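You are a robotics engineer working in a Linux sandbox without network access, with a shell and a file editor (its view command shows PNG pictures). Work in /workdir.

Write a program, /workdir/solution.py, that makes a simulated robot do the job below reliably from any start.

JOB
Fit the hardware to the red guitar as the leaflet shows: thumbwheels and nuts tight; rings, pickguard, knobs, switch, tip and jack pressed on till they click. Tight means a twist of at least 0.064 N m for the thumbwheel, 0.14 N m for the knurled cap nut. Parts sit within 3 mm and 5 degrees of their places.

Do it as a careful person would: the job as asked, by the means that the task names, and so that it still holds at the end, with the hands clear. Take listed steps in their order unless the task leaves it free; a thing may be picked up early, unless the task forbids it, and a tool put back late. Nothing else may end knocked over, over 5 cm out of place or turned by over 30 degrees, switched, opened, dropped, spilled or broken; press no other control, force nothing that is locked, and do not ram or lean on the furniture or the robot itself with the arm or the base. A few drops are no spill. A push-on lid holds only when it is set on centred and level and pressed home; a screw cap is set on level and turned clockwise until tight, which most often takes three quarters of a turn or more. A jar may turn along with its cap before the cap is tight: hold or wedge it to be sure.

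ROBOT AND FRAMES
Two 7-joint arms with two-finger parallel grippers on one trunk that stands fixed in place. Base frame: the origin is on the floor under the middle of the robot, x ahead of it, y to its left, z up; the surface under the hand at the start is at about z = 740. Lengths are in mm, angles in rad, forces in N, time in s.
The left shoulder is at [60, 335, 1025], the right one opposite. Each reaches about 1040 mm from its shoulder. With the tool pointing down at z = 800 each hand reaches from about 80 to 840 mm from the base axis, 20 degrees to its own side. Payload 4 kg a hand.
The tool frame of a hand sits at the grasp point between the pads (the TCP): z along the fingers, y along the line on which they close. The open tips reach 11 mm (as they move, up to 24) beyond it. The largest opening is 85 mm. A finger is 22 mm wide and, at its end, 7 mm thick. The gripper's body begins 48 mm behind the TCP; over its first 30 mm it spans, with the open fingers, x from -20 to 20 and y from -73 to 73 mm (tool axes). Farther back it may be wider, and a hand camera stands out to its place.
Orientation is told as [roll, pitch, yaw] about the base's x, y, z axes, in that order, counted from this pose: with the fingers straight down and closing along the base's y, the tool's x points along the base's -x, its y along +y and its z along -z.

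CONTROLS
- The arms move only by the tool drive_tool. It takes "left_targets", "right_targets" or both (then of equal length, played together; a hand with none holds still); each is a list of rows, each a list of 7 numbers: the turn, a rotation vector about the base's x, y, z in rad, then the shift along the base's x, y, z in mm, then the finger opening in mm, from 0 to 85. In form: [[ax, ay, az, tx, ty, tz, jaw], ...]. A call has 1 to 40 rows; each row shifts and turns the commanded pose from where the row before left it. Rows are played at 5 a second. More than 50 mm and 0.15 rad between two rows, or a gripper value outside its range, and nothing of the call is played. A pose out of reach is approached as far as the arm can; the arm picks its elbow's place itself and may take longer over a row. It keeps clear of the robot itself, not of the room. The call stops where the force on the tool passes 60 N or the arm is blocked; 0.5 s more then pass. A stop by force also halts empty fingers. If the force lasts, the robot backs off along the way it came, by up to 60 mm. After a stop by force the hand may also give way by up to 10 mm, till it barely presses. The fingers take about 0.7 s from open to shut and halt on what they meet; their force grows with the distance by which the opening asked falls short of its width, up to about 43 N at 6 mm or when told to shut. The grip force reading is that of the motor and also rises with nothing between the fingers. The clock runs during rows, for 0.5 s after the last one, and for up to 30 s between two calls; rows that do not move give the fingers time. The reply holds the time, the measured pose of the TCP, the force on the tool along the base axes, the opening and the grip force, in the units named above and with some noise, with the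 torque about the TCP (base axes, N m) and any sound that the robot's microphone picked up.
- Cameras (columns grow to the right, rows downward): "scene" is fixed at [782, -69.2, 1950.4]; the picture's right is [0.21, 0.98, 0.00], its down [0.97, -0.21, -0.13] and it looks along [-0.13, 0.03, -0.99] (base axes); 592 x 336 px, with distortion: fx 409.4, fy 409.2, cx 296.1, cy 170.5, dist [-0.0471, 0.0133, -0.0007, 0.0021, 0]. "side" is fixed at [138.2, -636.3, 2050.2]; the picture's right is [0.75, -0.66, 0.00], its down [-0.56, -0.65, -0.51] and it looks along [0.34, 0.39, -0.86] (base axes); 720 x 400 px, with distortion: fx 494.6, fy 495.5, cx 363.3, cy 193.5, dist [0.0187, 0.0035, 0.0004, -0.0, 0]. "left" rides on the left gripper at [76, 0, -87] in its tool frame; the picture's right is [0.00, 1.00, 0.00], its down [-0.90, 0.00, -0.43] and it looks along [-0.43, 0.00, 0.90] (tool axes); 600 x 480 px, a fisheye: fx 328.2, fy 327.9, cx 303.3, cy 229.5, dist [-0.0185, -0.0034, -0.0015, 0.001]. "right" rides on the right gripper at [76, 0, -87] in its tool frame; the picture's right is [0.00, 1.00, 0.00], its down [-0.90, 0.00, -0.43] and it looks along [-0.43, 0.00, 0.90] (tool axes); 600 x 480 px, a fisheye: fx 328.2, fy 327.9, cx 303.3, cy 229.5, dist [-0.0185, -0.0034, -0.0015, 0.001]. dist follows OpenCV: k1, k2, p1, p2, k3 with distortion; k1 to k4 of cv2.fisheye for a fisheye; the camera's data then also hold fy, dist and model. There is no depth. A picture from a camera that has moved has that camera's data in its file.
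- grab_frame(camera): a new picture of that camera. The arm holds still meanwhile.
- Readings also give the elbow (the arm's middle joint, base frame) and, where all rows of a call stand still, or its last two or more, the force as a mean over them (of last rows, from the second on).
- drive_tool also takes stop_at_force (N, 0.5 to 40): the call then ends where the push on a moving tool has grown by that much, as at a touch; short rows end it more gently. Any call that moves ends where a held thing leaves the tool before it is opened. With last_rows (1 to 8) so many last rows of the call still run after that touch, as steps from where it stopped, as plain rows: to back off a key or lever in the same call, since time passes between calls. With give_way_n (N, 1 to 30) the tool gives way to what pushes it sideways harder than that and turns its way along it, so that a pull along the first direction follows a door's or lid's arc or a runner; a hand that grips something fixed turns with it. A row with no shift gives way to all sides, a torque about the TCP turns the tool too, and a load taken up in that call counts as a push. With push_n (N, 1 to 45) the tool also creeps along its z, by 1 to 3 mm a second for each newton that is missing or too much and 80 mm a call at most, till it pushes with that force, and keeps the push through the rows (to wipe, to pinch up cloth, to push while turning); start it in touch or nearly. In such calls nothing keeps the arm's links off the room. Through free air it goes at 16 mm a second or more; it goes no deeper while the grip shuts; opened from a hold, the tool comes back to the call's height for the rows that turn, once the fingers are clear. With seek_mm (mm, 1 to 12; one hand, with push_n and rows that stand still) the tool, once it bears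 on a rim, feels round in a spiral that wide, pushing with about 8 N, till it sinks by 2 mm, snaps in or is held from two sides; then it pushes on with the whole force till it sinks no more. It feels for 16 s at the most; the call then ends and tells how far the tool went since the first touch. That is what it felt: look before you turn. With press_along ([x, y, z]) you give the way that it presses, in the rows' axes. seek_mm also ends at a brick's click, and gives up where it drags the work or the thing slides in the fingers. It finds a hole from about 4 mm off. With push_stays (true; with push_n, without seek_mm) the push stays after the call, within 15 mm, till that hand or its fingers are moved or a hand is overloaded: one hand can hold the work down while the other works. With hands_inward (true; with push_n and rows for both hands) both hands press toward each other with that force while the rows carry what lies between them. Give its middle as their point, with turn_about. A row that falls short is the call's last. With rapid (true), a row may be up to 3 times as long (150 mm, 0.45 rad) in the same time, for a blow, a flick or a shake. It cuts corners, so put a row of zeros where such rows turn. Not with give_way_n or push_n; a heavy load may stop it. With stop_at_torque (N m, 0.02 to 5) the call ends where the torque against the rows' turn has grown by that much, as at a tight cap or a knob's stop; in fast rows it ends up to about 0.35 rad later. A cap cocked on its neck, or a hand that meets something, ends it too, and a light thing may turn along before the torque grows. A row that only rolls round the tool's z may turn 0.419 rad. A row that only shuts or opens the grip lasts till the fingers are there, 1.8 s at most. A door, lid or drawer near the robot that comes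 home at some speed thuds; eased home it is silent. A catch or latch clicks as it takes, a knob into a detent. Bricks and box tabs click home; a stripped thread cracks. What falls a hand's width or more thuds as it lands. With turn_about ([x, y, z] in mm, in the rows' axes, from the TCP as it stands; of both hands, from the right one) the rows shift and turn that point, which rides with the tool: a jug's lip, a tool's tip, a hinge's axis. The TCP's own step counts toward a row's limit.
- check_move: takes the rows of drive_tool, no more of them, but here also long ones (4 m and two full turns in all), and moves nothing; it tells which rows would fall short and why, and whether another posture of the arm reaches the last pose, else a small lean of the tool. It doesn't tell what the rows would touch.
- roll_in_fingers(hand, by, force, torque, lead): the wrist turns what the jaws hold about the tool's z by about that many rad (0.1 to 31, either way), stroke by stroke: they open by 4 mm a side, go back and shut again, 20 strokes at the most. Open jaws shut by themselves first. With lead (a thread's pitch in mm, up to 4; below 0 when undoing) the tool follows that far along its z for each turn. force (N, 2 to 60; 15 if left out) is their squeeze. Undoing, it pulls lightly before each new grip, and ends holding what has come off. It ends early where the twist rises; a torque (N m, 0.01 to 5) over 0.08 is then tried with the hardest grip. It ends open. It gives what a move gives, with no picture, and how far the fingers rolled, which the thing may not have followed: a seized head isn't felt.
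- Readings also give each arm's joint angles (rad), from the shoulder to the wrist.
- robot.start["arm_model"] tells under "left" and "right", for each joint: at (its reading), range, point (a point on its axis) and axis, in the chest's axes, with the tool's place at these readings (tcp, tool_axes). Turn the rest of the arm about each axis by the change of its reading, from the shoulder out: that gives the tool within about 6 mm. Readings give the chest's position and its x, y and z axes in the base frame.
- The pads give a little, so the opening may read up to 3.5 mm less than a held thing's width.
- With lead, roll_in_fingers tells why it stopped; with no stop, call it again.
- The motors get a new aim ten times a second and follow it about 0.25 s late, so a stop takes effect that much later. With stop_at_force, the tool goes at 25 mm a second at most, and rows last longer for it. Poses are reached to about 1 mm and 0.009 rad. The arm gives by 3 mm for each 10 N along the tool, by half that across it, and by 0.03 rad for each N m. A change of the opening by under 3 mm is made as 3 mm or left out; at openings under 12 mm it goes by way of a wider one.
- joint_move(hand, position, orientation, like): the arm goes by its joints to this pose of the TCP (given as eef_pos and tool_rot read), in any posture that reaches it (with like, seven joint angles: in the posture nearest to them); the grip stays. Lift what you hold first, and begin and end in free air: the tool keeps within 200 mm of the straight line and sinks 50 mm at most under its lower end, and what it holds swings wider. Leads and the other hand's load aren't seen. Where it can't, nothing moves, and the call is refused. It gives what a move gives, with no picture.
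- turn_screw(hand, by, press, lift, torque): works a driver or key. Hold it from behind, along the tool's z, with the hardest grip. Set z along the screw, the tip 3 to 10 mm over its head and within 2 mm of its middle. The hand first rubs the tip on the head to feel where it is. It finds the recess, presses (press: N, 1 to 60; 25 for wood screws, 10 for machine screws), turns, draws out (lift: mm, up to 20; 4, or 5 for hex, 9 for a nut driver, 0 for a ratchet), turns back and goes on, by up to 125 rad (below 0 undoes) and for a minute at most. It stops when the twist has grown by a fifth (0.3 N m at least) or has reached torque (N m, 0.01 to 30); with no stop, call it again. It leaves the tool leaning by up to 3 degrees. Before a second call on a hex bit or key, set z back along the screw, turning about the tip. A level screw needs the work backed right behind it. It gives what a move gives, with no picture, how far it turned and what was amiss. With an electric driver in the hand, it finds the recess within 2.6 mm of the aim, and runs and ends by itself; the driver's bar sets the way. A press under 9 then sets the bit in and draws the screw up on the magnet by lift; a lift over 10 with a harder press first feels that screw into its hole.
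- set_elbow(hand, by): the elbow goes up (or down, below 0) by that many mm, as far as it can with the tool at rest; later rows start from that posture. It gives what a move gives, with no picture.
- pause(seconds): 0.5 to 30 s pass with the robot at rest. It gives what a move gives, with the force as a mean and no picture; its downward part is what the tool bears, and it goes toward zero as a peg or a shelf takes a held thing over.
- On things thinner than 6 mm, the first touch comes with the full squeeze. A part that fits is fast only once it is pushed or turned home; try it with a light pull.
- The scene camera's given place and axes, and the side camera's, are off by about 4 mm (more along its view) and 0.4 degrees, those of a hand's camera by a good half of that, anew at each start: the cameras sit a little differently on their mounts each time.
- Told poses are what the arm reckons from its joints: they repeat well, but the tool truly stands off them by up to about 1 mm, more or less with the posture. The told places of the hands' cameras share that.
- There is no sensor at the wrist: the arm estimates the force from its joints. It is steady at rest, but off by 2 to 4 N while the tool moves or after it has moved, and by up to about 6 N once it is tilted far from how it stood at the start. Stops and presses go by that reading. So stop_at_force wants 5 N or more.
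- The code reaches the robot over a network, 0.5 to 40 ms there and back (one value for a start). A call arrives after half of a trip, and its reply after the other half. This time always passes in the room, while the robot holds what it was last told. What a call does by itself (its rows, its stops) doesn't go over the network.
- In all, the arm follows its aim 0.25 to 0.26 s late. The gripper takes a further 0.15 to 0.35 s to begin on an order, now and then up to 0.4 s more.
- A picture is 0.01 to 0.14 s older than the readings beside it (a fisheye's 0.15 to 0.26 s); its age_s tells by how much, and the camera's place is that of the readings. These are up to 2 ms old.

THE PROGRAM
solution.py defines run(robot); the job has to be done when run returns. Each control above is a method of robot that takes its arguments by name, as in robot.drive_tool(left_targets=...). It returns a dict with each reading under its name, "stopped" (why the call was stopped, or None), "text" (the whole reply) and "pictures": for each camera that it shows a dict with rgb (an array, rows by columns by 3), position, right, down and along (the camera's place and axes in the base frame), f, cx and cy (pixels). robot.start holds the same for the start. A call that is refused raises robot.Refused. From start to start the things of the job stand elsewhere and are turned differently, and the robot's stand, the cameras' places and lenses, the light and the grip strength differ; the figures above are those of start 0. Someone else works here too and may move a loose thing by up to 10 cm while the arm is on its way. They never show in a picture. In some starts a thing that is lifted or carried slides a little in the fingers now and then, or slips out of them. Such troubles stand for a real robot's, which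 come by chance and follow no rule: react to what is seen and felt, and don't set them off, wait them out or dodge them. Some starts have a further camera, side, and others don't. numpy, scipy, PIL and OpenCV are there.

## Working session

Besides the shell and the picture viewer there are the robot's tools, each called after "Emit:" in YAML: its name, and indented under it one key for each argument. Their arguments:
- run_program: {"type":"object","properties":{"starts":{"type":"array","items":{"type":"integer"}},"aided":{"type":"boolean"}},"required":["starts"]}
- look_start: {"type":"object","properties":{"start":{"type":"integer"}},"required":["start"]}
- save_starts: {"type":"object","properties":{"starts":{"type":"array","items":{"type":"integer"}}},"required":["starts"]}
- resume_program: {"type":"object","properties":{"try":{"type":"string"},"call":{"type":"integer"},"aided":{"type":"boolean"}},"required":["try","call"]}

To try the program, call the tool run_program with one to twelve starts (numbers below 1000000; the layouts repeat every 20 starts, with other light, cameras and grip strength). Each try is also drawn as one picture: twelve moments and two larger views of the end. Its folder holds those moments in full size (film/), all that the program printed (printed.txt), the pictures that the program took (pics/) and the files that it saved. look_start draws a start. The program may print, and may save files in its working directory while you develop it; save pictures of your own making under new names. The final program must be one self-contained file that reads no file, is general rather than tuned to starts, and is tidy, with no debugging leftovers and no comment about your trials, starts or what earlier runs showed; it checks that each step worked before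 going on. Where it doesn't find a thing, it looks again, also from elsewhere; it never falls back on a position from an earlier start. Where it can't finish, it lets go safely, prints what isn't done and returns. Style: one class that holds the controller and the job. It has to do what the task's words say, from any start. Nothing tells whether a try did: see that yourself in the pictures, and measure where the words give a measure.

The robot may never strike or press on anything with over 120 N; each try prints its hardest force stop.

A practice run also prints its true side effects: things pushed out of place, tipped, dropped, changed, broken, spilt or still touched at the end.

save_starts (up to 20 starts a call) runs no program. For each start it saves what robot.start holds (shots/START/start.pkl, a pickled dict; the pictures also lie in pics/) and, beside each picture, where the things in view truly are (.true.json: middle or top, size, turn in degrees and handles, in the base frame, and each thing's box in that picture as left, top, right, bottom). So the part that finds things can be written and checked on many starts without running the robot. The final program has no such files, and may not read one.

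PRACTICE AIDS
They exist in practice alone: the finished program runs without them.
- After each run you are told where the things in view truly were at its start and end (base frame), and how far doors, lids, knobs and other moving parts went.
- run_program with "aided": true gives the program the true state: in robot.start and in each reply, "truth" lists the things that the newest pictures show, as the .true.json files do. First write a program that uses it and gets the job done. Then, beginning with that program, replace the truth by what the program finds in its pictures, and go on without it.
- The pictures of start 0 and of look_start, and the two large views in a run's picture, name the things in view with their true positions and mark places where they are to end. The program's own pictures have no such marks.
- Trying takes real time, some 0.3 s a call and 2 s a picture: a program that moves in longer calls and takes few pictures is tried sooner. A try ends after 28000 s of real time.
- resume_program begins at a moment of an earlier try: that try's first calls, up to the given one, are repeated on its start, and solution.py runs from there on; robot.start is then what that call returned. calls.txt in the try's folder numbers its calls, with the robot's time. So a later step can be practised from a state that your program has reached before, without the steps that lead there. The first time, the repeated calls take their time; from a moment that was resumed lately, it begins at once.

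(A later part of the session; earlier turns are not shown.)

```bash
cd /workdir && cat src/f_job.py
```

```text
class GuitarJob:
    """Drives one hand at a time, keeps a map of the table, and fits the parts in the leaflet's order.

    A step that goes wrong raises RuntimeError; the part is then looked for and taken anew."""

    def __init__(self, robot):
        self.robot, self.state = robot, robot.start
        self.hand, self.aim, self.jaw = None, None, 85.0
        self.mounts = {}
        self.guitar = self.cells = self.table = self.clutter = self.free = None
        self.loose, self.fitted = [], []
        self.load = self.last_seen = None
        self.clicked, self.misses = False, 0

    # The job

    def run(self):
        try:
            self.survey()
            for number, step in enumerate(STEPS, 1):
                self.install(step)
                print(f"{number} of {len(STEPS)}: the {step.name} is fitted")
        except (RuntimeError, LookupError, self.robot.Refused) as trouble:
            print(f"Not done ({trouble}):", ", ".join(step.name for step in STEPS[len(self.fitted):]))
        self.finish()

    def install(self, step):
        """Fits one part; where it lies badly for that, it is first set down in a better way or dragged free."""
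        troubles, stuck = 0, False
        for _ in range(28):
            try:
                if self.load:
                    self.put_aside()
                thing = self.locate(step.name)
                task = thing.name, thing.pose, self.seat(step), self.scene(thing)
                if self.misses > 1:
                    self.drag(thing)
                elif (self.on_guitar(thing) or not stuck) and (plan := best_fitting(*task)):
                    return self.fit_part(step, thing, plan)
                elif plan := plan_staging(*task, troubles):
                    self.take_hold(thing, plan)
                    self.lift(False)
                    self.set_down(plan.spot)
                else:
                    self.drag(thing)
                stuck = False
            except (RuntimeError, self.robot.Refused) as trouble:
                print(f"The {step.name}: {trouble}")
                troubles += 1
                stuck = troubles % 3 == 0
        raise RuntimeError(f"the {step.name} could not be fitted")

    def fit_part(self, step, thing, plan):
        """Takes a part to its seat and makes it fast; one that holds fast on its seat already stays there."""
        self.take_hold(thing, plan)
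        self.clicked = not self.lift(length((thing.pose - self.seat(step))[:2, 3]) < 3)
        if not self.clicked:
            self.put_on(step)
        self.confirm(step, self.pose() @ self.load.held, self.fasten(step))

    def finish(self):
        """Sets down what is still held and takes the hand away."""
        try:
            if self.load:
                self.put_aside()
            self.park()
        except (RuntimeError, self.robot.Refused) as trouble:
            print(f"The hand could not be cleared: {trouble}")

    # The map

    def ground(self, things=()):
        """The heights of the table, the boards and the guitar, with some things on them."""
        def outline(points):
            return carry(self.guitar, np.pad(points, ((0, 0), (0, 1))))

        ground = fill(self.table.copy(), self.cells, outline(GUITAR_OUTLINE), TABLE + BODY)
        for hollow in (*CAVITIES.values(), NECK_POCKET):
            fill(ground, self.cells, outline(hollow), TABLE + BODY - HOLLOW)
        stamp(ground, self.cells, POSTS + PEGS, self.guitar)
        for shape, pose in things:
            stamp(ground, self.cells, shape.solids, pose)
        return ground

    def scene(self, but=None):
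        clutter = np.where(self.clutter > 0, self.clutter, -np.inf)
        return scene_of(self.cells, np.maximum(self.ground(self.things(but)), clutter))

    def things(self, but=None):
        """The shapes and poses of the known parts."""
        things = [(SHAPES[part.name], self.guitar @ part.pose) for part in self.fitted if part is not but]
        return things + [(SHAPES[thing.name], thing.pose) for thing in self.loose if thing is not but]

    def site(self, views, name, but=None):
        """What it takes to make out a named part in some views."""
        things = self.things(but)
        known = things + [(fixture, self.guitar) for fixture in FIXTURES]
        return SimpleNamespace(
            views=[explained(view, known, name) for view in views], cells=self.cells,
            ground=np.maximum(self.ground(things[:len(self.fitted)]), TABLE), tops=np.maximum(self.ground(things), TABLE),
            others=things + [(wall, self.guitar) for wall in WALLS])

    def enter(self, name, pose):
        """Puts a part that the hand has let go of on the map, as the one to go on with."""
        self.loose.append(SimpleNamespace(name=name, pose=settled(name, pose), sure=1.0, rivals=[], first=True))

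    def on_guitar(self, thing):
        place = carry(inverse(self.guitar), middle_of(thing))
        return cv2.pointPolygonTest(GUITAR_OUTLINE.astype(np.float32), tuple(place[:2]), False) > 0

    def unfitted(self):
        return {step.name for step in STEPS[len(self.fitted):]}

    def guitar_shape(self):
        """A model of the guitar with what has been fitted to it."""
        bare = guitar_model([part.name for part in self.fitted])
        return above(joined([(bare, np.eye(4))] + [(SHAPES[part.name], part.pose) for part in self.fitted]), -0.2)

    def carrier(self, step):
        return next((part for part in self.fitted if part.name == step.on), None)

    def seat(self, step):
        return self.guitar @ (self.carrier(step).pose @ step.seat if step.on else step.seat)

    # Looking

    def look(self):
        """A calibrated view from the working hand, which is at rest."""
        view = make_view(self.robot.grab_frame(camera=self.hand)["pictures"][self.hand])
        view.tool = self.aim = self.pose()
        place_view(view, view.tool @ self.mounts[self.hand] if self.hand in self.mounts else view.told)
        gripper_shade(view, view.tool, self.width())
        read_tints(view)
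        return view

    def look_at(self, point, heading, distance):
        """A view of a point, from the nearer hand unless the other has a much better one."""
        hands = sorted(SIDE, key=lambda hand: length(point[:2] - (60, 335 * SIDE[hand])) - 120 * (hand == self.hand))
        scene = self.scene()
        plans = [plan_view(hand, point, heading, distance, self.mounts[hand], scene) for hand in hands]
        other = int(plans[1][0] < plans[0][0] - 1.5)
        if plans[other][1] is None:
            raise RuntimeError("it is out of the cameras' reach")
        self.use(hands[other])
        self.travel(plans[other][1])
        return self.look()

    def survey(self):
        """Looks over the table, calibrates both hand cameras, and maps the guitar, the boards and the parts."""
        for hand in ("left", "right"):
            self.use(hand)
        self.park()
        shape, views = guitar_model(), []
        for x, y in ((450, -40), (600, -40), (450, 100), (450, -180)):
            self.move(tool((x, y, 980)))
            guitar, share = find_guitar([self.look()], shape)
            if share > 0.45:
                break
        else:
            raise RuntimeError("the guitar was not found")
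        for hand in ("right", "left"):
            self.use(hand)
            views += self.sweep(guitar[:2, 3])
        self.guitar, _ = find_guitar(views, shape)
        self.cells = grid(self.guitar[:2, 3] - (300, 740), self.guitar[:2, 3] + (460, 740), 2)
        self.table, self.clutter, self.free = find_ground(views, self.cells, self.guitar)
        self.discover(views, self.ground() <= TABLE + BOARD)

    def sweep(self, middle):
        """Views of the working hand's half of the table; the finger pads in them calibrate its camera."""
        side, views = SIDE[self.hand], []
        poses = [tool((x, 40 * side, 980)) for x in (450, 600)]
        poses += [tool((middle[0] + x, middle[1] + y * side, 930), 0, 0.25 * (x > 0))
                  for x, y in ((0, 330), (-130, 330), (-130, 500), (0, 500), (130, 500), (130, 330))]
        for pose in poses:
            self.move(pose)
            views.append(self.look())
        self.move(poses[2])
        told = inverse(views[0].tool) @ views[0].told
        mount, share = camera_mount(views[2:], told, self.width())
        self.mounts[self.hand] = mount if share > 0.5 else told
        for view in views:
            place_view(view, view.tool @ self.mounts[self.hand])
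            gripper_shade(view, view.tool, self.width())
            read_tints(view)
        return views

    def discover(self, views, where, sought=None):
        """Adds the parts that some views show on some cells to the map.

        Faint things and those on the guitar count only as the kind that is sought, and that kind comes first."""
        site = self.site(views, sought)
        found = find_parts(self.unfitted(), self.free & where, site)
        if sought:
            found += find_parts({sought}, self.free & where, site, lost=True)
        for thing, *rivals in found:
            known = any(length(middle_of(other) - middle_of(thing)) < 8 for other in self.loose)
            if not known and (thing.name == sought or not self.on_guitar(thing)):
                thing.rivals, thing.first = rivals[:3], thing.name == sought
                self.loose.append(thing)
                self.clutter[shadow(self.cells, thing.name, thing.pose, 10) & self.free] = 0

    def search_near(self, name, heading):
        """Looks for a part around the place where it was last seen."""
        middle, self.last_seen = self.last_seen, None
        views = [self.look_at(middle, heading + by, 260) for by in all_round(3)]
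        self.discover(views, np.linalg.norm(self.cells.places - middle[:2], axis=2) < 170, name)

    def search_table(self, name, heading, afresh):
        """Looks for a part all over the table, and perhaps maps all loose parts anew."""
        places = ((0, 100), (-130, 300), (-130, 480), (20, 480), (170, 480), (170, 300), (20, 300))
        points = [self.guitar[:3, 3] + (x, side * y, -BODY) for side in (-1, 1) for x, y in places]
        views = [self.look_at(point, heading + number, 280) for number, point in enumerate(points)]
        if afresh:
            self.loose = []
        self.discover(views, True, name)

    def locate(self, name):
        """A loose part of a kind, seen from close by; a missing one is looked for from ever new sides."""
        def may_be(thing):
            return any(reading.name == name and reading.sure > 0.6 * thing.sure for reading in [thing] + thing.rivals)

        for number in range(6):
            if self.last_seen is not None and number % 3 < 2:
                self.search_near(name, 1.0 * number)
            elif number:
                self.search_table(name, 2.0 * number, number > 3)
            while doubted := list(filter(may_be, self.loose)):
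                thing = self.inspect(max(doubted, key=lambda thing: (thing.name == name, thing.first, thing.sure)))
                if thing and thing.name == name:
                    self.loose = [other for other in self.loose if other is thing or not self.on_guitar(other)]
                    return thing
        raise LookupError(f"no {name} is to be seen")

    def inspect(self, thing):
        """Looks at a loose thing from two sides and corrects the map; returns what lies there, if anything."""
        middle, radius = middle_of(thing), SHAPES[thing.name].radius
        outward = middle[:2] - (60, np.sign(middle[1]) * 335)
        heading = np.arctan2(*thing.pose[1::-1, 2]) if abs(thing.pose[2, 2]) < 0.7 else np.arctan2(*outward[::-1]) - PI / 2
        views = [self.look_at(middle, heading + by, 125 + 0.8 * radius) for by in (0, PI)]
        self.loose = [other for other in self.loose if other is not thing]
        site = self.site(views, thing.name)
        readings = [examine(guess.name, guess.pose, site) for guess in [thing] + thing.rivals]
        readings += [examine(thing.name, pose, site) for pose in variants(thing, site)]
        if max(reading.sure for reading in readings) < 0.3:
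            near = np.linalg.norm(self.cells.places - middle[:2], axis=2) < radius + 25
            readings += sum(find_parts(self.unfitted(), near, site), [])
            readings += [examine(thing.name, pose, site) for pose in every_way(thing.name, middle, site)]
            readings = polished(readings, site)
        readings = [reading for reading in readings
                    if reading.name == thing.name or reading.sure > 0.13 and not self.on_guitar(reading)]
        best = max(readings, key=lambda reading: reading.sure)
        if best.sure < np.clip(0.3 * thing.sure, FAINT, 0.13):
            self.last_seen = middle if thing.sure > 0.12 else None
            return None
        best = max((reading for reading in readings if reading.name == best.name),
                   key=lambda reading: reading.sure * bore_odds(reading.name, reading.pose, views))
        if best.name == TWO_FACED and best.pose[:3, 2] @ (thing.pose[:3, 2] if thing.name == TWO_FACED else UP) < 0:
            best.pose = turned_over(best.name, best.pose)
        best.pose, best.rivals, best.first = settled(best.name, best.pose), [], thing.first
        self.report = sorted(readings, key=lambda reading: -reading.sure)
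        self.loose.append(best)
        return best

    def sight_guitar(self, view, others):
        """Corrects the guitar's pose from a close view; tells whether the view shows it there."""
        shape, flat = self.guitar_shape(), level(*self.guitar[:2, 3], TABLE + BODY, yaw_of(self.guitar))
        pose, share = fit(shape, flat, [view], (0.0015, 0.0015, 0.01, 2, 2, 0.3), (5, 3, 2, 2), others)
        if share < 0.3:
            starts = [shifted(flat, (x, y, 0)) for x in (-6, 0, 6) for y in (-6, 0, 6)]
            pose, share = max((fit(shape, start, [view], (0.0015, 0.0015, 0.04, 6, 6, 0.3), (10, 6, 4, 3, 2, 2), others)
                               for start in starts), key=lambda result: result[1])
        if share > 0.25:
            self.guitar = pose
        return share > 0.25

    def sight_load(self, view):
        """Corrects the held part's pose in the hand; tells how far it lies from where it was gripped.

        A fit from farther off counts only if it lies elsewhere in the picture and is clearly the better one."""
        load, shape = self.load, SHAPES[self.load.name]
        gripped, ends = view.tool @ load.gripped, np.vstack([(0, 0, 0), shape.middle])
        spin = 0.001 if load.hold.across is None else 0.03
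        fits = [fit(shape, view.tool @ load.held, [view], (0.03, 0.03, spin, 1, 1, 0.5), (5, 4, 3, 2, 2),
                    expected=gripped)]
        shown = project(view, carry(fits[0][0], ends))
        for x, z in ((-6, -5), (-3, -2), (0, 4), (0, 8), (3, 2), (6, 5)):
            pose, share = fit(shape, view.tool @ frame((x, 0, z)) @ load.gripped, [view], (0.1, 0.1, spin, 2, 2, 2))
< truncated lines 291-322 >
...        close_to(shape, thing.pose, site.others))
        grasp = pose @ plan.grasp
        way_in = unit(UP - grasp[2, 1] * grasp[:3, 1])
        self.move(shifted(grasp, 36 * way_in))
        self.move(grasp, step=5, stop_at_force=9)
        if length(self.pose()[:3, 3] - grasp[:3, 3]) > 2.5:
            self.move(shifted(grasp, 36 * way_in), step=10)
            raise self.doubt(thing, "the fingers met something on their way to it")
        self.grip(0)
        if not hold.width - 4.5 < self.width() < plan.width + 2.5:
            self.grip(plan.opening)
            raise self.doubt(thing, "the fingers did not close on it")
        held = squeezed(hold, pose, self.pose()) if self.width() < hold.width + 2.5 else inverse(self.pose()) @ pose
        self.load = SimpleNamespace(name=thing.name, hold=hold, held=held, gripped=held, width=self.width())
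        self.loose = [other for other in self.loose if other is not thing]

    def lift(self, seated):
        """Lifts the gripped part with a light pull; tells whether it came. Only a seated one may hold fast."""
        start = self.aim
        self.move(shifted(start, 10 * UP), step=2.5, settle=0, stop_at_force=10)
        came = not self.state["stopped"]
        if not came:
            self.move(start, step=2.5)
        if not came and not seated:
            self.enter(self.load.name, self.pose() @ self.load.held)
            self.let_go(8)
            raise self.doubt(self.loose[-1], "it is caught on something")
        self.misses = 0
        return came

    def drag(self, thing):
        """Slides a part that can't be gripped where it lies into the open, with the fingertips on its top."""
        self.misses = 0
        plan = plan_drag(thing.name, thing.pose, self.scene(thing))
        if not plan:
            raise self.doubt(thing, "the hands can't get at it")
        hand, pose, shift = plan
        self.use(hand)
        self.hover(pose, 0)
        self.move(shifted(pose, 20 * UP), step=10, settle=0, stop_at_force=9)
        self.move(shifted(pose, -6 * UP), step=2, settle=0, stop_at_force=6)
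        touched = self.state["stopped"] and self.aim[2, 3] < pose[2, 3] + 12
        if touched:
            self.move(shifted(self.aim, shift), step=4, push_n=6, press_along=[0, 0, -1])
            thing.pose = shifted(thing.pose, shift)
        self.ease()
        self.move(shifted(self.aim, 30 * UP), step=10, settle=0)
        if not touched:
            raise self.doubt(thing, "the fingertips did not find it")

    def set_down(self, pose):
        """Lowers the held part to a pose on a flat top and lets go of it."""
        self.travel(shifted(pose @ inverse(self.load.held), 18 * UP))
        self.sight_load(self.look())
        self.move(shifted(self.aim, -21 * UP), step=2, settle=0, stop_at_force=6)
        name, pose = self.load.name, self.pose() @ self.load.held
        self.let_go(10)
        self.enter(name, pose)

    def put_aside(self):
        """Sets the held part down on the nearest free place."""
        load, scene = self.load, self.scene()
        for lean in KINDS[load.name].lies:
            rest = laid_down(load.name, load.held, lean)
            places = [] if rest is None else spots(self.hand, load.name, load.hold, load.held, rest, scene, self.aim[:3, 3], self.hand)
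            if places:
                return self.set_down(places[0])
        raise RuntimeError("there is no place to set it down")

    def let_go(self, spare):
        """Takes the push off, opens the fingers a little and draws them up."""
        width, self.load = self.width(), None
        self.ease()
        self.grip(width + spare)
        self.aim = self.pose()
        self.move(shifted(self.aim, 30 * UP), step=10, settle=0)

    def over(self, step, height):
        """The hand pose near its present one that holds the part at a height above its seat."""
        load, seat = self.load, self.seat(step)
        repeats = KINDS[load.name].repeats
        yaw = yaw_of(inverse(seat) @ self.aim @ load.held)
        return seat @ level(0, 0, height, round(yaw / repeats) * repeats if repeats else yaw) @ inverse(load.held)

    def height(self, step):
        return (inverse(self.seat(step)) @ self.pose() @ self.load.held)[2, 3]

    def put_on(self, step):
        """Brings the held part over its seat, lines it up by sight and lowers it till it rests there."""
        fits = FITS[step.name]
        poses, costs = seatings(self.hand, step.name, self.load.held, self.seat(step), self.scene())
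        self.travel(shifted(poses[costs.argmin()], (fits.entry + 10) * UP))
        for _ in range(3):
            for height in (fits.entry + 4, fits.entry + 2):
                self.line_up(step)
                self.move(self.over(step, height), step=10)
            self.move(self.over(step, fits.rest - 5), step=2, settle=0, stop_at_force=7)
            self.push(6)
            caught = fits.rest + min(0.55 * (fits.entry - fits.rest), 2) if fits.click is None else fits.entry - 2.5
            if self.height(step) > caught:
                self.push(10, seek_mm=3)
            upside_down = step.name == TWO_FACED and self.height(step) < 0.4 * fits.rest
            if self.height(step) < caught and not upside_down:
                return
            self.ease()
            self.move(self.over(step, fits.entry + 8), step=5)
            if upside_down:
                self.load.held = self.load.gripped = turned_over(step.name, self.load.held)
                raise RuntimeError("its thread does not take this way up")
        raise RuntimeError("it does not go onto its seat")

    def line_up(self, step):
        """Sights the held part and what it goes onto in one picture."""
        view = self.look()
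        slid, share = self.sight_load(view)
        if slid > 2 or share < 0.2 or abs(self.width() - self.load.width) > 2:
            raise RuntimeError("it has slid in the fingers")
        others = [(SHAPES[step.name], view.tool @ self.load.held)]
        if not self.sight_guitar(view, others):
            self.move(shifted(self.aim, 160 * UP))
            guitar, share = find_guitar([self.look()], self.guitar_shape())
            self.guitar = guitar if share > 0.35 else self.guitar
            raise RuntimeError("the guitar is no longer where it was seen")
        if step.on:
            part = self.carrier(step)
            shape = above(SHAPES[part.name], -part.pose[2, 3] - 0.2)
            pose, share = fit(shape, self.guitar @ part.pose, [view], (0.001, 0.001, 0.004, 0.5, 0.5, 0.05), (3, 2, 2),
                              others + close_to(shape, self.guitar @ part.pose, self.things(part)))
            if share > 0.25:
                part.pose = inverse(self.guitar) @ pose

    def fasten(self, step):
        """Makes the held part fast on its seat and lets go of it; tells whether it was felt or heard to be."""
        fits = FITS[step.name]
        if fits.torque:
            return self.screw_down(step)
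        if fits.click is not None:
            return self.press_home(step)
        self.let_go(7)
        return True

    def screw_down(self, step):
        """Turns the part down its thread till it has twice stood well over the twist that makes it tight."""
        fits, seat = FITS[step.name], self.seat(step)
        rise = self.pose()[2, 3] - seat[2, 3] - self.height(step)
        to_go, stops = min(self.height(step), fits.rest), 0
        self.ease()
        self.load = None
        for _ in range(8):
            self.hear(self.robot.roll_in_fingers(hand=self.hand, by=min(25.0, 2 * PI * max(to_go, 0) / PITCH + 6),
                                                 force=15, torque=fits.torque, lead=PITCH))
            self.aim, self.jaw = self.pose(), self.width()
            to_go -= PITCH * float(self.state.get("fingers rolled", 0)) / (2 * PI)
            stopped = self.state["stopped"] or ""
            stops += ("twist" in stopped or "too hard" in stopped) and to_go < 1
            if stops == 2 or to_go < -4 or "nothing" in stopped:
                break
            self.move(tool(seat[:3, 3] + (rise + max(to_go, 0)) * UP, lean_and_spin(self.aim)[1]), step=5)
        self.move(shifted(self.aim, 30 * UP), step=10, settle=0)
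        return stops == 2

    def press_home(self, step):
        """Presses harder and harder till the part clicks: in the grip, and failing that with the fingertips."""
        for force in (14, 20, 26, 32):
            if not self.clicked:
                self.push(force)
        self.let_go(7)
        if not self.clicked:
            opening, seat = FITS[step.name].click, self.seat(step)
            top = seat[2, 3] + SHAPES[step.name].skin[:, 2].max() + fingertip(opening)
            self.move(frame((*self.aim[:2, 3], top + 12), self.aim[:3, :3]), step=10)
            self.grip(opening)
            self.move(shifted(self.aim, -40 * UP), step=2, settle=0, stop_at_force=7)
            for force in (20, 30, 40):
                if not self.clicked:
                    self.push(force)
            self.ease()
            self.move(shifted(self.aim, 30 * UP), step=10, settle=0)
        return self.clicked

    def confirm(self, step, released, fast):
        """Checks in pictures that a part sits on its seat, and enters it on the map."""
        repeats = KINDS[step.name].repeats
        turned = level(0, 0, 0, round(yaw_of(inverse(self.seat(step)) @ released) / repeats) * repeats if repeats else 0)
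        self.grip(85)
        views = []
        for heading in (None, PI / 2, -PI / 2) if fast else ():
            views.append(self.look() if heading is None else self.look_at(self.seat(step)[:3, 3], heading, 150))
            self.sight_guitar(views[-1], [(SHAPES[step.name], self.seat(step))])
            seat = self.seat(step) @ turned
            shape = above(SHAPES[step.name], self.guitar[2, 3] - seat[2, 3] - 0.2)
            pose, share = fit(shape, seat, views, (0.02, 0.02, 0.02 if repeats else 0.001, 1, 1, 1), (6, 4, 3, 2, 2),
                              close_to(shape, seat, self.things()))
            self.report = (share, (inverse(seat) @ pose)[:3, 3], tilt_of(inverse(seat) @ pose))
            if share > 0.25 and length(pose[:3, 3] - seat[:3, 3]) < 2.2 and tilt_of(pose) < 0.07:
                self.loose = [thing for thing in self.loose if not self.on_guitar(thing)]
                self.fitted.append(SimpleNamespace(name=step.name, pose=inverse(self.guitar) @ seat))
                return
        self.enter(step.name, released)
        raise RuntimeError("it does not sit on its seat" if fast else "it did not come fast")

    # Moving

    def pose(self):
        turned = Rotation.from_euler("xyz", self.state[f"{self.hand}_tool_rot"]).as_matrix()
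        return frame(self.state[f"{self.hand}_eef_pos"], turned @ POINTING_DOWN)

    def width(self):
        return float(np.clip(self.state[f"{self.hand}_grip_width"], 0, 85.3))

    def twist(self):
        return PI - self.state[f"{self.hand}_joint angles"][6]

    def hear(self, reply):
        self.state = reply
        self.clicked |= any(sound in str(reply.get("heard")) for sound in ("snap", "click"))

    def twisted(self, by):
        """Whether the elbow stands more than some angle off the side on which the plans count on it."""
        return abs(wrap(self.state[f"{self.hand}_joint angles"][2] + SWIVEL)) > by

    def use(self, hand):
        """Makes a hand the working one; the other waits at its side."""
        if self.hand and (hand != self.hand or self.twisted(1.5)):
            self.park()
        if hand != self.hand:
            self.hand, self.jaw = hand, 85.0
            self.aim = self.pose()

    def park(self):
        """Takes the working hand to its side, and its arm into a plain posture."""
        place, yaw = [330, 560 * SIDE[self.hand], 1000], 1.5 * SIDE[self.hand]
        if self.cells is None:
            self.move(tool(place, yaw))
        else:
            self.travel(tool(place, yaw))
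        if self.twisted(0.4):
            with suppress(self.robot.Refused):
                self.hear(self.robot.joint_move(hand=self.hand, position=place, orientation=[0, 0, yaw], like=PARKED))
            self.aim = self.pose()

    def move(self, pose, jaw=None, step=48, settle=2, **options):
        """Takes the working hand straight to a pose and lets it settle there for some rows."""
        self.jaw = float(np.clip(self.jaw if jaw is None else jaw, 0, 85))
        poses = [*way_between(self.hand, self.aim, pose, self.twist(), step), *[pose] * settle]
        rows = [[*map(float, turn_of(b @ inverse(a))), *map(float, (b - a)[:3, 3]), self.jaw]
                for a, b in zip(poses, poses[1:])]
        for first in range(0, len(rows), 40):
            self.hear(self.robot.drive_tool(**{f"{self.hand}_targets": rows[first:first + 40]}, **options))
            if self.state["stopped"]:
                break
        astray = length((self.pose() - pose)[:3, 3]) + 50 * length(turn_of(self.pose() @ inverse(pose)))
        self.aim = self.pose() if self.state["stopped"] or "push_n" in options or astray > 4 else pose
        if self.load and (self.width() < 1.5 or "left the tool" in (self.state["stopped"] or "")):
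            self.load, self.last_seen = None, np.r_[self.aim[:2, 3], TABLE + BOARD]
            raise RuntimeError("it slipped out of the fingers")
        if self.state["stopped"] and not options:
            raise RuntimeError(f"the arm {self.state['stopped']}")

    def grip(self, opening):
        self.move(self.aim, opening, settle=3)

    def push(self, force, **options):
        self.move(self.aim, settle=6, push_n=force, press_along=[0, 0, -1], **options)

    def ease(self):
        """Draws the commanded pose back by as much as the arm gives under its push."""
        push = self.state[f"{self.hand}_contact_force"][2]
        if push > 2:
            self.move(shifted(self.aim, GIVE * push * UP), settle=1)
            self.aim = self.pose()

    def travel(self, goal):
        """Takes the working hand to a pose over all that is in the way; an empty hand arrives wide open."""
        width = round(self.width())
        points = np.vstack(hand_points(width, width) + (carry(self.load.held, SHAPES[self.load.name].skin),)
                           if self.load else hand_points(85, 0))
        corners = plan_route(self.hand, self.aim, goal, self.twist(), self.scene(), points)
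        step = 28 if self.load else 48
        for number, corner in enumerate(corners):
            if length(corner - self.aim) > 0.01 and length(corner - goal) > 0.01:
                self.move(corner, step=step, settle=0)
            if number == 0 and not self.load and self.jaw < 85:
                self.move(self.aim, 85, settle=0)
        for _ in range(3):
            self.move(goal, step=step)
            if self.aim is goal:
                return
        raise RuntimeError("the arm does not get there")


def run(robot):
    GuitarJob(robot).run()
```

```bash
cd /workdir && sed -n 280,330p src/f_job.py && cat dbg.py x2.py x3.py lg.sh both.sh
```

```text
        """Corrects the held part's pose in the hand; tells how far it lies from where it was gripped.

        A fit from farther off counts only if it lies elsewhere in the picture and is clearly the better one."""
        load, shape = self.load, SHAPES[self.load.name]
        gripped, ends = view.tool @ load.gripped, np.vstack([(0, 0, 0), shape.middle])
        spin = 0.001 if load.hold.across is None else 0.03
        fits = [fit(shape, view.tool @ load.held, [view], (0.03, 0.03, spin, 1, 1, 0.5), (5, 4, 3, 2, 2),
                    expected=gripped)]
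        shown = project(view, carry(fits[0][0], ends))
        for x, z in ((-6, -5), (-3, -2), (0, 4), (0, 8), (3, 2), (6, 5)):
            pose, share = fit(shape, view.tool @ frame((x, 0, z)) @ load.gripped, [view], (0.1, 0.1, spin, 2, 2, 2))
            if farthest(project(view, carry(pose, ends)), shown) > 4:
                fits.append((pose, share / 1.2))
        pose, share = max(fits, key=lambda result: result[1] * np.prod(
            np.add(likeness(shape, result[0], [view]), (0.1, 0.2))))
        load.held = inverse(view.tool) @ pose
        return farthest(carry(pose, ends), carry(gripped, ends)), share

    # Handling

    def hover(self, pose, opening):
        """Takes the open hand over a pose, as close as there is room, and gives the view from there."""
        over = shifted(pose, 40 * UP)
        self.travel(shifted(over, max(8 - hand_room(self.scene(), over, 85, 85, True), 0) * UP))
        view = self.look()
        self.grip(opening)
        return view

    def doubt(self, thing, why):
        """The trouble that a part could not be taken: what lies there is to be looked at anew."""
        self.misses += 1
        thing.sure, self.last_seen = 0.4 * thing.sure, middle_of(thing)
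        return RuntimeError(why)

    def take_hold(self, thing, plan):
        """Checks from above that a part still lies there, and grips it."""
        shape, hold = SHAPES[thing.name], plan.hold
        self.use(plan.hand)
        site = self.site([self.hover(thing.pose @ plan.grasp, plan.opening)], thing.name, thing)
        if examine(thing.name, thing.pose, site).sure < min(0.05, 0.2 * thing.sure):
            raise self.doubt(thing, "it is no longer where it was seen")
        pose, _ = fit(shape, thing.pose, site.views, (0.002, 0.002, 0.03, 1.5, 1.5, 0.1), (5, 4, 3, 2, 2),
                      close_to(shape, thing.pose, site.others))
        grasp = pose @ plan.grasp
        way_in = unit(UP - grasp[2, 1] * grasp[:3, 1])
        self.move(shifted(grasp, 36 * way_in))
        self.move(grasp, step=5, stop_at_force=9)
        if length(self.pose()[:3, 3] - grasp[:3, 3]) > 2.5:
            self.move(shifted(grasp, 36 * way_in), step=10)
            raise self.doubt(thing, "the fingers met something on their way to it")
        self.grip(0)


# ---- development wrapper (not part of the final program) ----
import pickle, time, os, json, traceback
cv2.setNumThreads(1)
CAP, DROP = 3600, 0.0
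class Proxy:
    def __init__(s, robot): s.r = robot; s.start = robot.start; s.Refused = robot.Refused; s.n = 0
    def __getattr__(s, k):
        def f(**a):
            try: r = getattr(s.r, k)(**a)
            except s.Refused as e: LOG('REFUSED', k, str(e)[:200]); raise
            s.n += 1
            if (r.get('clock') or 0) > CAP: raise SystemExit
            if k == 'grab_frame' and r.get('truth'): JOB.__class__.truth = r['truth']
            if k == 'joint_move': LOG('   joint_move', np.array(r[JOB.hand + '_joint angles']))
            if r.get('heard'): LOG('   heard', r['heard'])
            if r.get('stopped') and 'as much as was asked' not in r['stopped']: LOG('   stopped', r['stopped'][:200])
            if k == 'roll_in_fingers': LOG('   rolled', r.get('fingers rolled'), r.get('strokes'), 'by', round(a['by'], 1), (inverse(JOB.guitar) @ frame(r[JOB.hand + '_eef_pos']))[:3, 3], r[JOB.hand + '_contact_force'])
            ex = {q: v for q, v in r.items() if not q.startswith(('left', 'right', 'chest', 'stopped', 'fingers r', 'strokes')) and q not in ('text', 'pictures', 'truth', 'clock', 'heard', 'taken') and v is not None}
            if ex: LOG('   extra', str(ex)[:260])
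            return r
        return f
def fmt(x):
    if isinstance(x, (float, np.floating)): return '%.2f' % x
    if isinstance(x, np.ndarray): return '[' + ' '.join('%.1f' % v for v in x.ravel()) + ']'
    return str(x)
def LOG(*a):
    with open('dbg.txt', 'a') as f: f.write('%d %.0f ' % (JOB.robot.n, JOB.state.get('clock') or 0) + ' '.join(map(fmt, a)) + '\n')
def desc(t): return '%s %s y%.0f t%.0f s%.2f' % (t.name, fmt(carry(t.pose, SHAPES[t.name].middle)), np.degrees(yaw_of(t.pose)), np.degrees(tilt_of(t.pose)), t.sure)
_print = print
def print(*a):
    LOG('PRINT', *a)
    if 'is fitted' not in str(a[0]) or str(a[0]).startswith('19'): _print(*a)
class Dbg(GuitarJob):
    views = []; truth = None; dropping = False; dropped = set()
    def look(s):
        v = super().look(); s.views.append(dict(n=s.robot.n, hand=s.hand, pose=v.pose, tool=v.tool, jaw=s.width(), guitar=s.guitar, load=s.load and (s.load.name, s.load.held))); return v
    def snap(s):
        d = {k: v for k, v in vars(s).items() if k not in ('robot', 'state', 'cells', 'table', 'free', 'clutter')}
        pickle.dump(d, open('state%d.pkl' % s.robot.n, 'wb')); pickle.dump(s.views, open('views.pkl', 'wb'))
    def survey(s):
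        if os.path.exists('/workdir/resume.json') and not s.robot.start.get('clock') == 0:
            r = json.load(open('/workdir/resume.json'))
            vars(s).update(pickle.load(open(r['dir'] + '/static.pkl', 'rb'))); vars(s).update(pickle.load(open(r['dir'] + '/state%d.pkl' % r['call'], 'rb'))); s.robot.n = r['call']
            s.skip = len(s.fitted)
        else:
            super().survey(); s.skip = 0
            LOG('guitar', s.guitar[:3, 3], np.degrees(yaw_of(s.guitar)), 'cpu', time.process_time())
            for t in s.loose: LOG('  ', desc(t))
        pickle.dump({k: getattr(s, k) for k in ('cells', 'table', 'free', 'clutter')}, open('static.pkl', 'wb'))
    def install(s, step):
        if s.skip: s.skip -= 1; return
        LOG('== STEP', len(s.fitted) + 1, step.name, 'cpu', time.process_time()); s.snap(); super().install(step)
    def inspect(s, t):
        r = super().inspect(t); LOG(' inspect', desc(t), '->', r and desc(r), r and np.array(r.terms) * 10, r and ['%s t%.0f y%.0f %.2f' % (q.name[:5], np.degrees(tilt_of(q.pose)), np.degrees(yaw_of(q.pose)), q.sure) for q in s.report if q.name != r.name or q.pose[:3, 2] @ r.pose[:3, 2] < .8 or (KINDS[r.name].repeats > 4 and q.pose[:3, 0] @ r.pose[:3, 0] < 0)][:1]); s.report = (); return r
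    def discover(s, views, where, name=None):
        if name is None: return super().discover(views, where)
        LOG(' search', name, len(views)); old = list(s.loose); super().discover(views, where, name)
        LOG('   truth', [(q.get('centre'), q.get('tilt')) for q in (s.truth['things'] if isinstance(s.truth, dict) else s.truth or ()) if name in str(q.get('name'))])
        for t in s.loose:
            if not any(t is o for o in old): LOG('   new', desc(t))
    def take_hold(s, t, p):
        g = t.pose @ p.grasp; LOG(' pick', p.hand, 'pitch', np.degrees(np.arctan2(-g[2, 0], -g[2, 2])), 'cost', p.cost, 'open', p.opening, 'to', p.spot[:3, 3] if hasattr(p, 'spot') else 'seat', 'q3', s.state[p.hand + '_joint angles'][2])
        super().take_hold(t, p); LOG('   width', s.load.width, 'held', s.load.held[:3, 3])
    def sight_load(s, v):
        r = super().sight_load(v); d = inverse(s.load.gripped); LOG('   load slid', *r, (s.load.held - s.load.gripped)[:3, 3], np.degrees(turn_of(s.load.held @ d))); s.views[-1]['load'] = (s.load.name, s.load.held); return r
    def sight_guitar(s, v, o):
        g = s.guitar; r = super().sight_guitar(v, o); r = r and fit(s.guitar_shape(), s.guitar, [v], (1e-4,) * 6, (2,), o)[1]; p = carry(inverse(g), o[0][1][:3, 3]); LOG('   guitar', r, carry(s.guitar, p) - carry(g, p)); s.views[-1]['guitar'] = s.guitar; return r
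    def push(s, f, **o):
        super().push(f, **o); LOG('   push', f, o or '', s.load and (inverse(s.guitar) @ s.pose() @ s.load.held)[:3, 3], s.state[s.hand + '_contact_force'])
    def confirm(s, step, *a):
        try: super().confirm(step, *a)
        finally: LOG('   confirm', *getattr(s, 'report', ()))
    def set_down(s, p):
        super().set_down(p); LOG('   set down', desc(s.loose[-1]))
    def travel(s, goal):
        if s.load and DROP and len(s.fitted) not in s.dropped:
            s.dropped.add(len(s.fitted)); s.__class__.dice = np.random.default_rng(int(abs(s.aim[0, 3]) * 1000)); s.__class__.dropping = s.dice.random() < DROP
        try: super().travel(goal)
        finally: s.__class__.dropping = False
    def move(s, pose, *a, **k):
        if s.dropping and s.load and length((pose - s.aim)[:2, 3]) > 100:
            P = way_between(s.hand, s.aim, pose, s.twist(), 28); n = max(3, round(s.dice.uniform(0.25, 1.05) * (len(P) - 1))); P = [*P, P[-1], P[-1], P[-1]][:n + 2][:41]; w = s.width()
            rows = [[*map(float, turn_of(q @ inverse(p))), *map(float, (q - p)[:3, 3]), 0.0 if i < len(P) - 4 else min(w + 14, 85)] for i, (p, q) in enumerate(zip(P, P[1:]))]
            s.hear(s.robot.drive_tool(**{s.hand + '_targets': rows})); s.aim = s.pose(); s.jaw = rows[-1][-1]
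            LOG(' DROP', s.load.name, s.aim[:3, 3], carry(inverse(s.guitar), s.aim[:3, 3])); s.load, s.last_seen = None, np.r_[s.aim[:2, 3], TABLE + BOARD]
            raise RuntimeError('dropped on purpose')
        return super().move(pose, *a, **k)
def run(robot):
    global JOB
    JOB = Dbg(Proxy(robot))
    try: JOB.run()
    except SystemExit: _print('CAP')
    except Exception: LOG(traceback.format_exc()); _print(traceback.format_exc()[-600:])
    finally: JOB.snap(); LOG('END cpu', time.process_time())
DROP, CAP = 0.45, 5000
CAP=1200
#!/bin/bash
# lg.sh run start step [lines]
awk -v s="STEP $3 " 'index($0,"== STEP"){p=index($0,s)>0} p' /workdir/runs/$1_start$2/dbg.txt | cut -c1-${5:-190} | head -${4:-60}
#!/bin/bash
# both.sh script [args]: runs two halves
export OMP_NUM_THREADS=1 OPENBLAS_NUM_THREADS=1
s=$1; shift
timeout 560 python $s 0 2 "$@" > v/h0.txt 2>&1 & timeout 560 python $s 1 2 "$@" > v/h1.txt 2>&1; wait; cat v/h0.txt v/h1.txt | sort | cut -c1-${W:-200}
```

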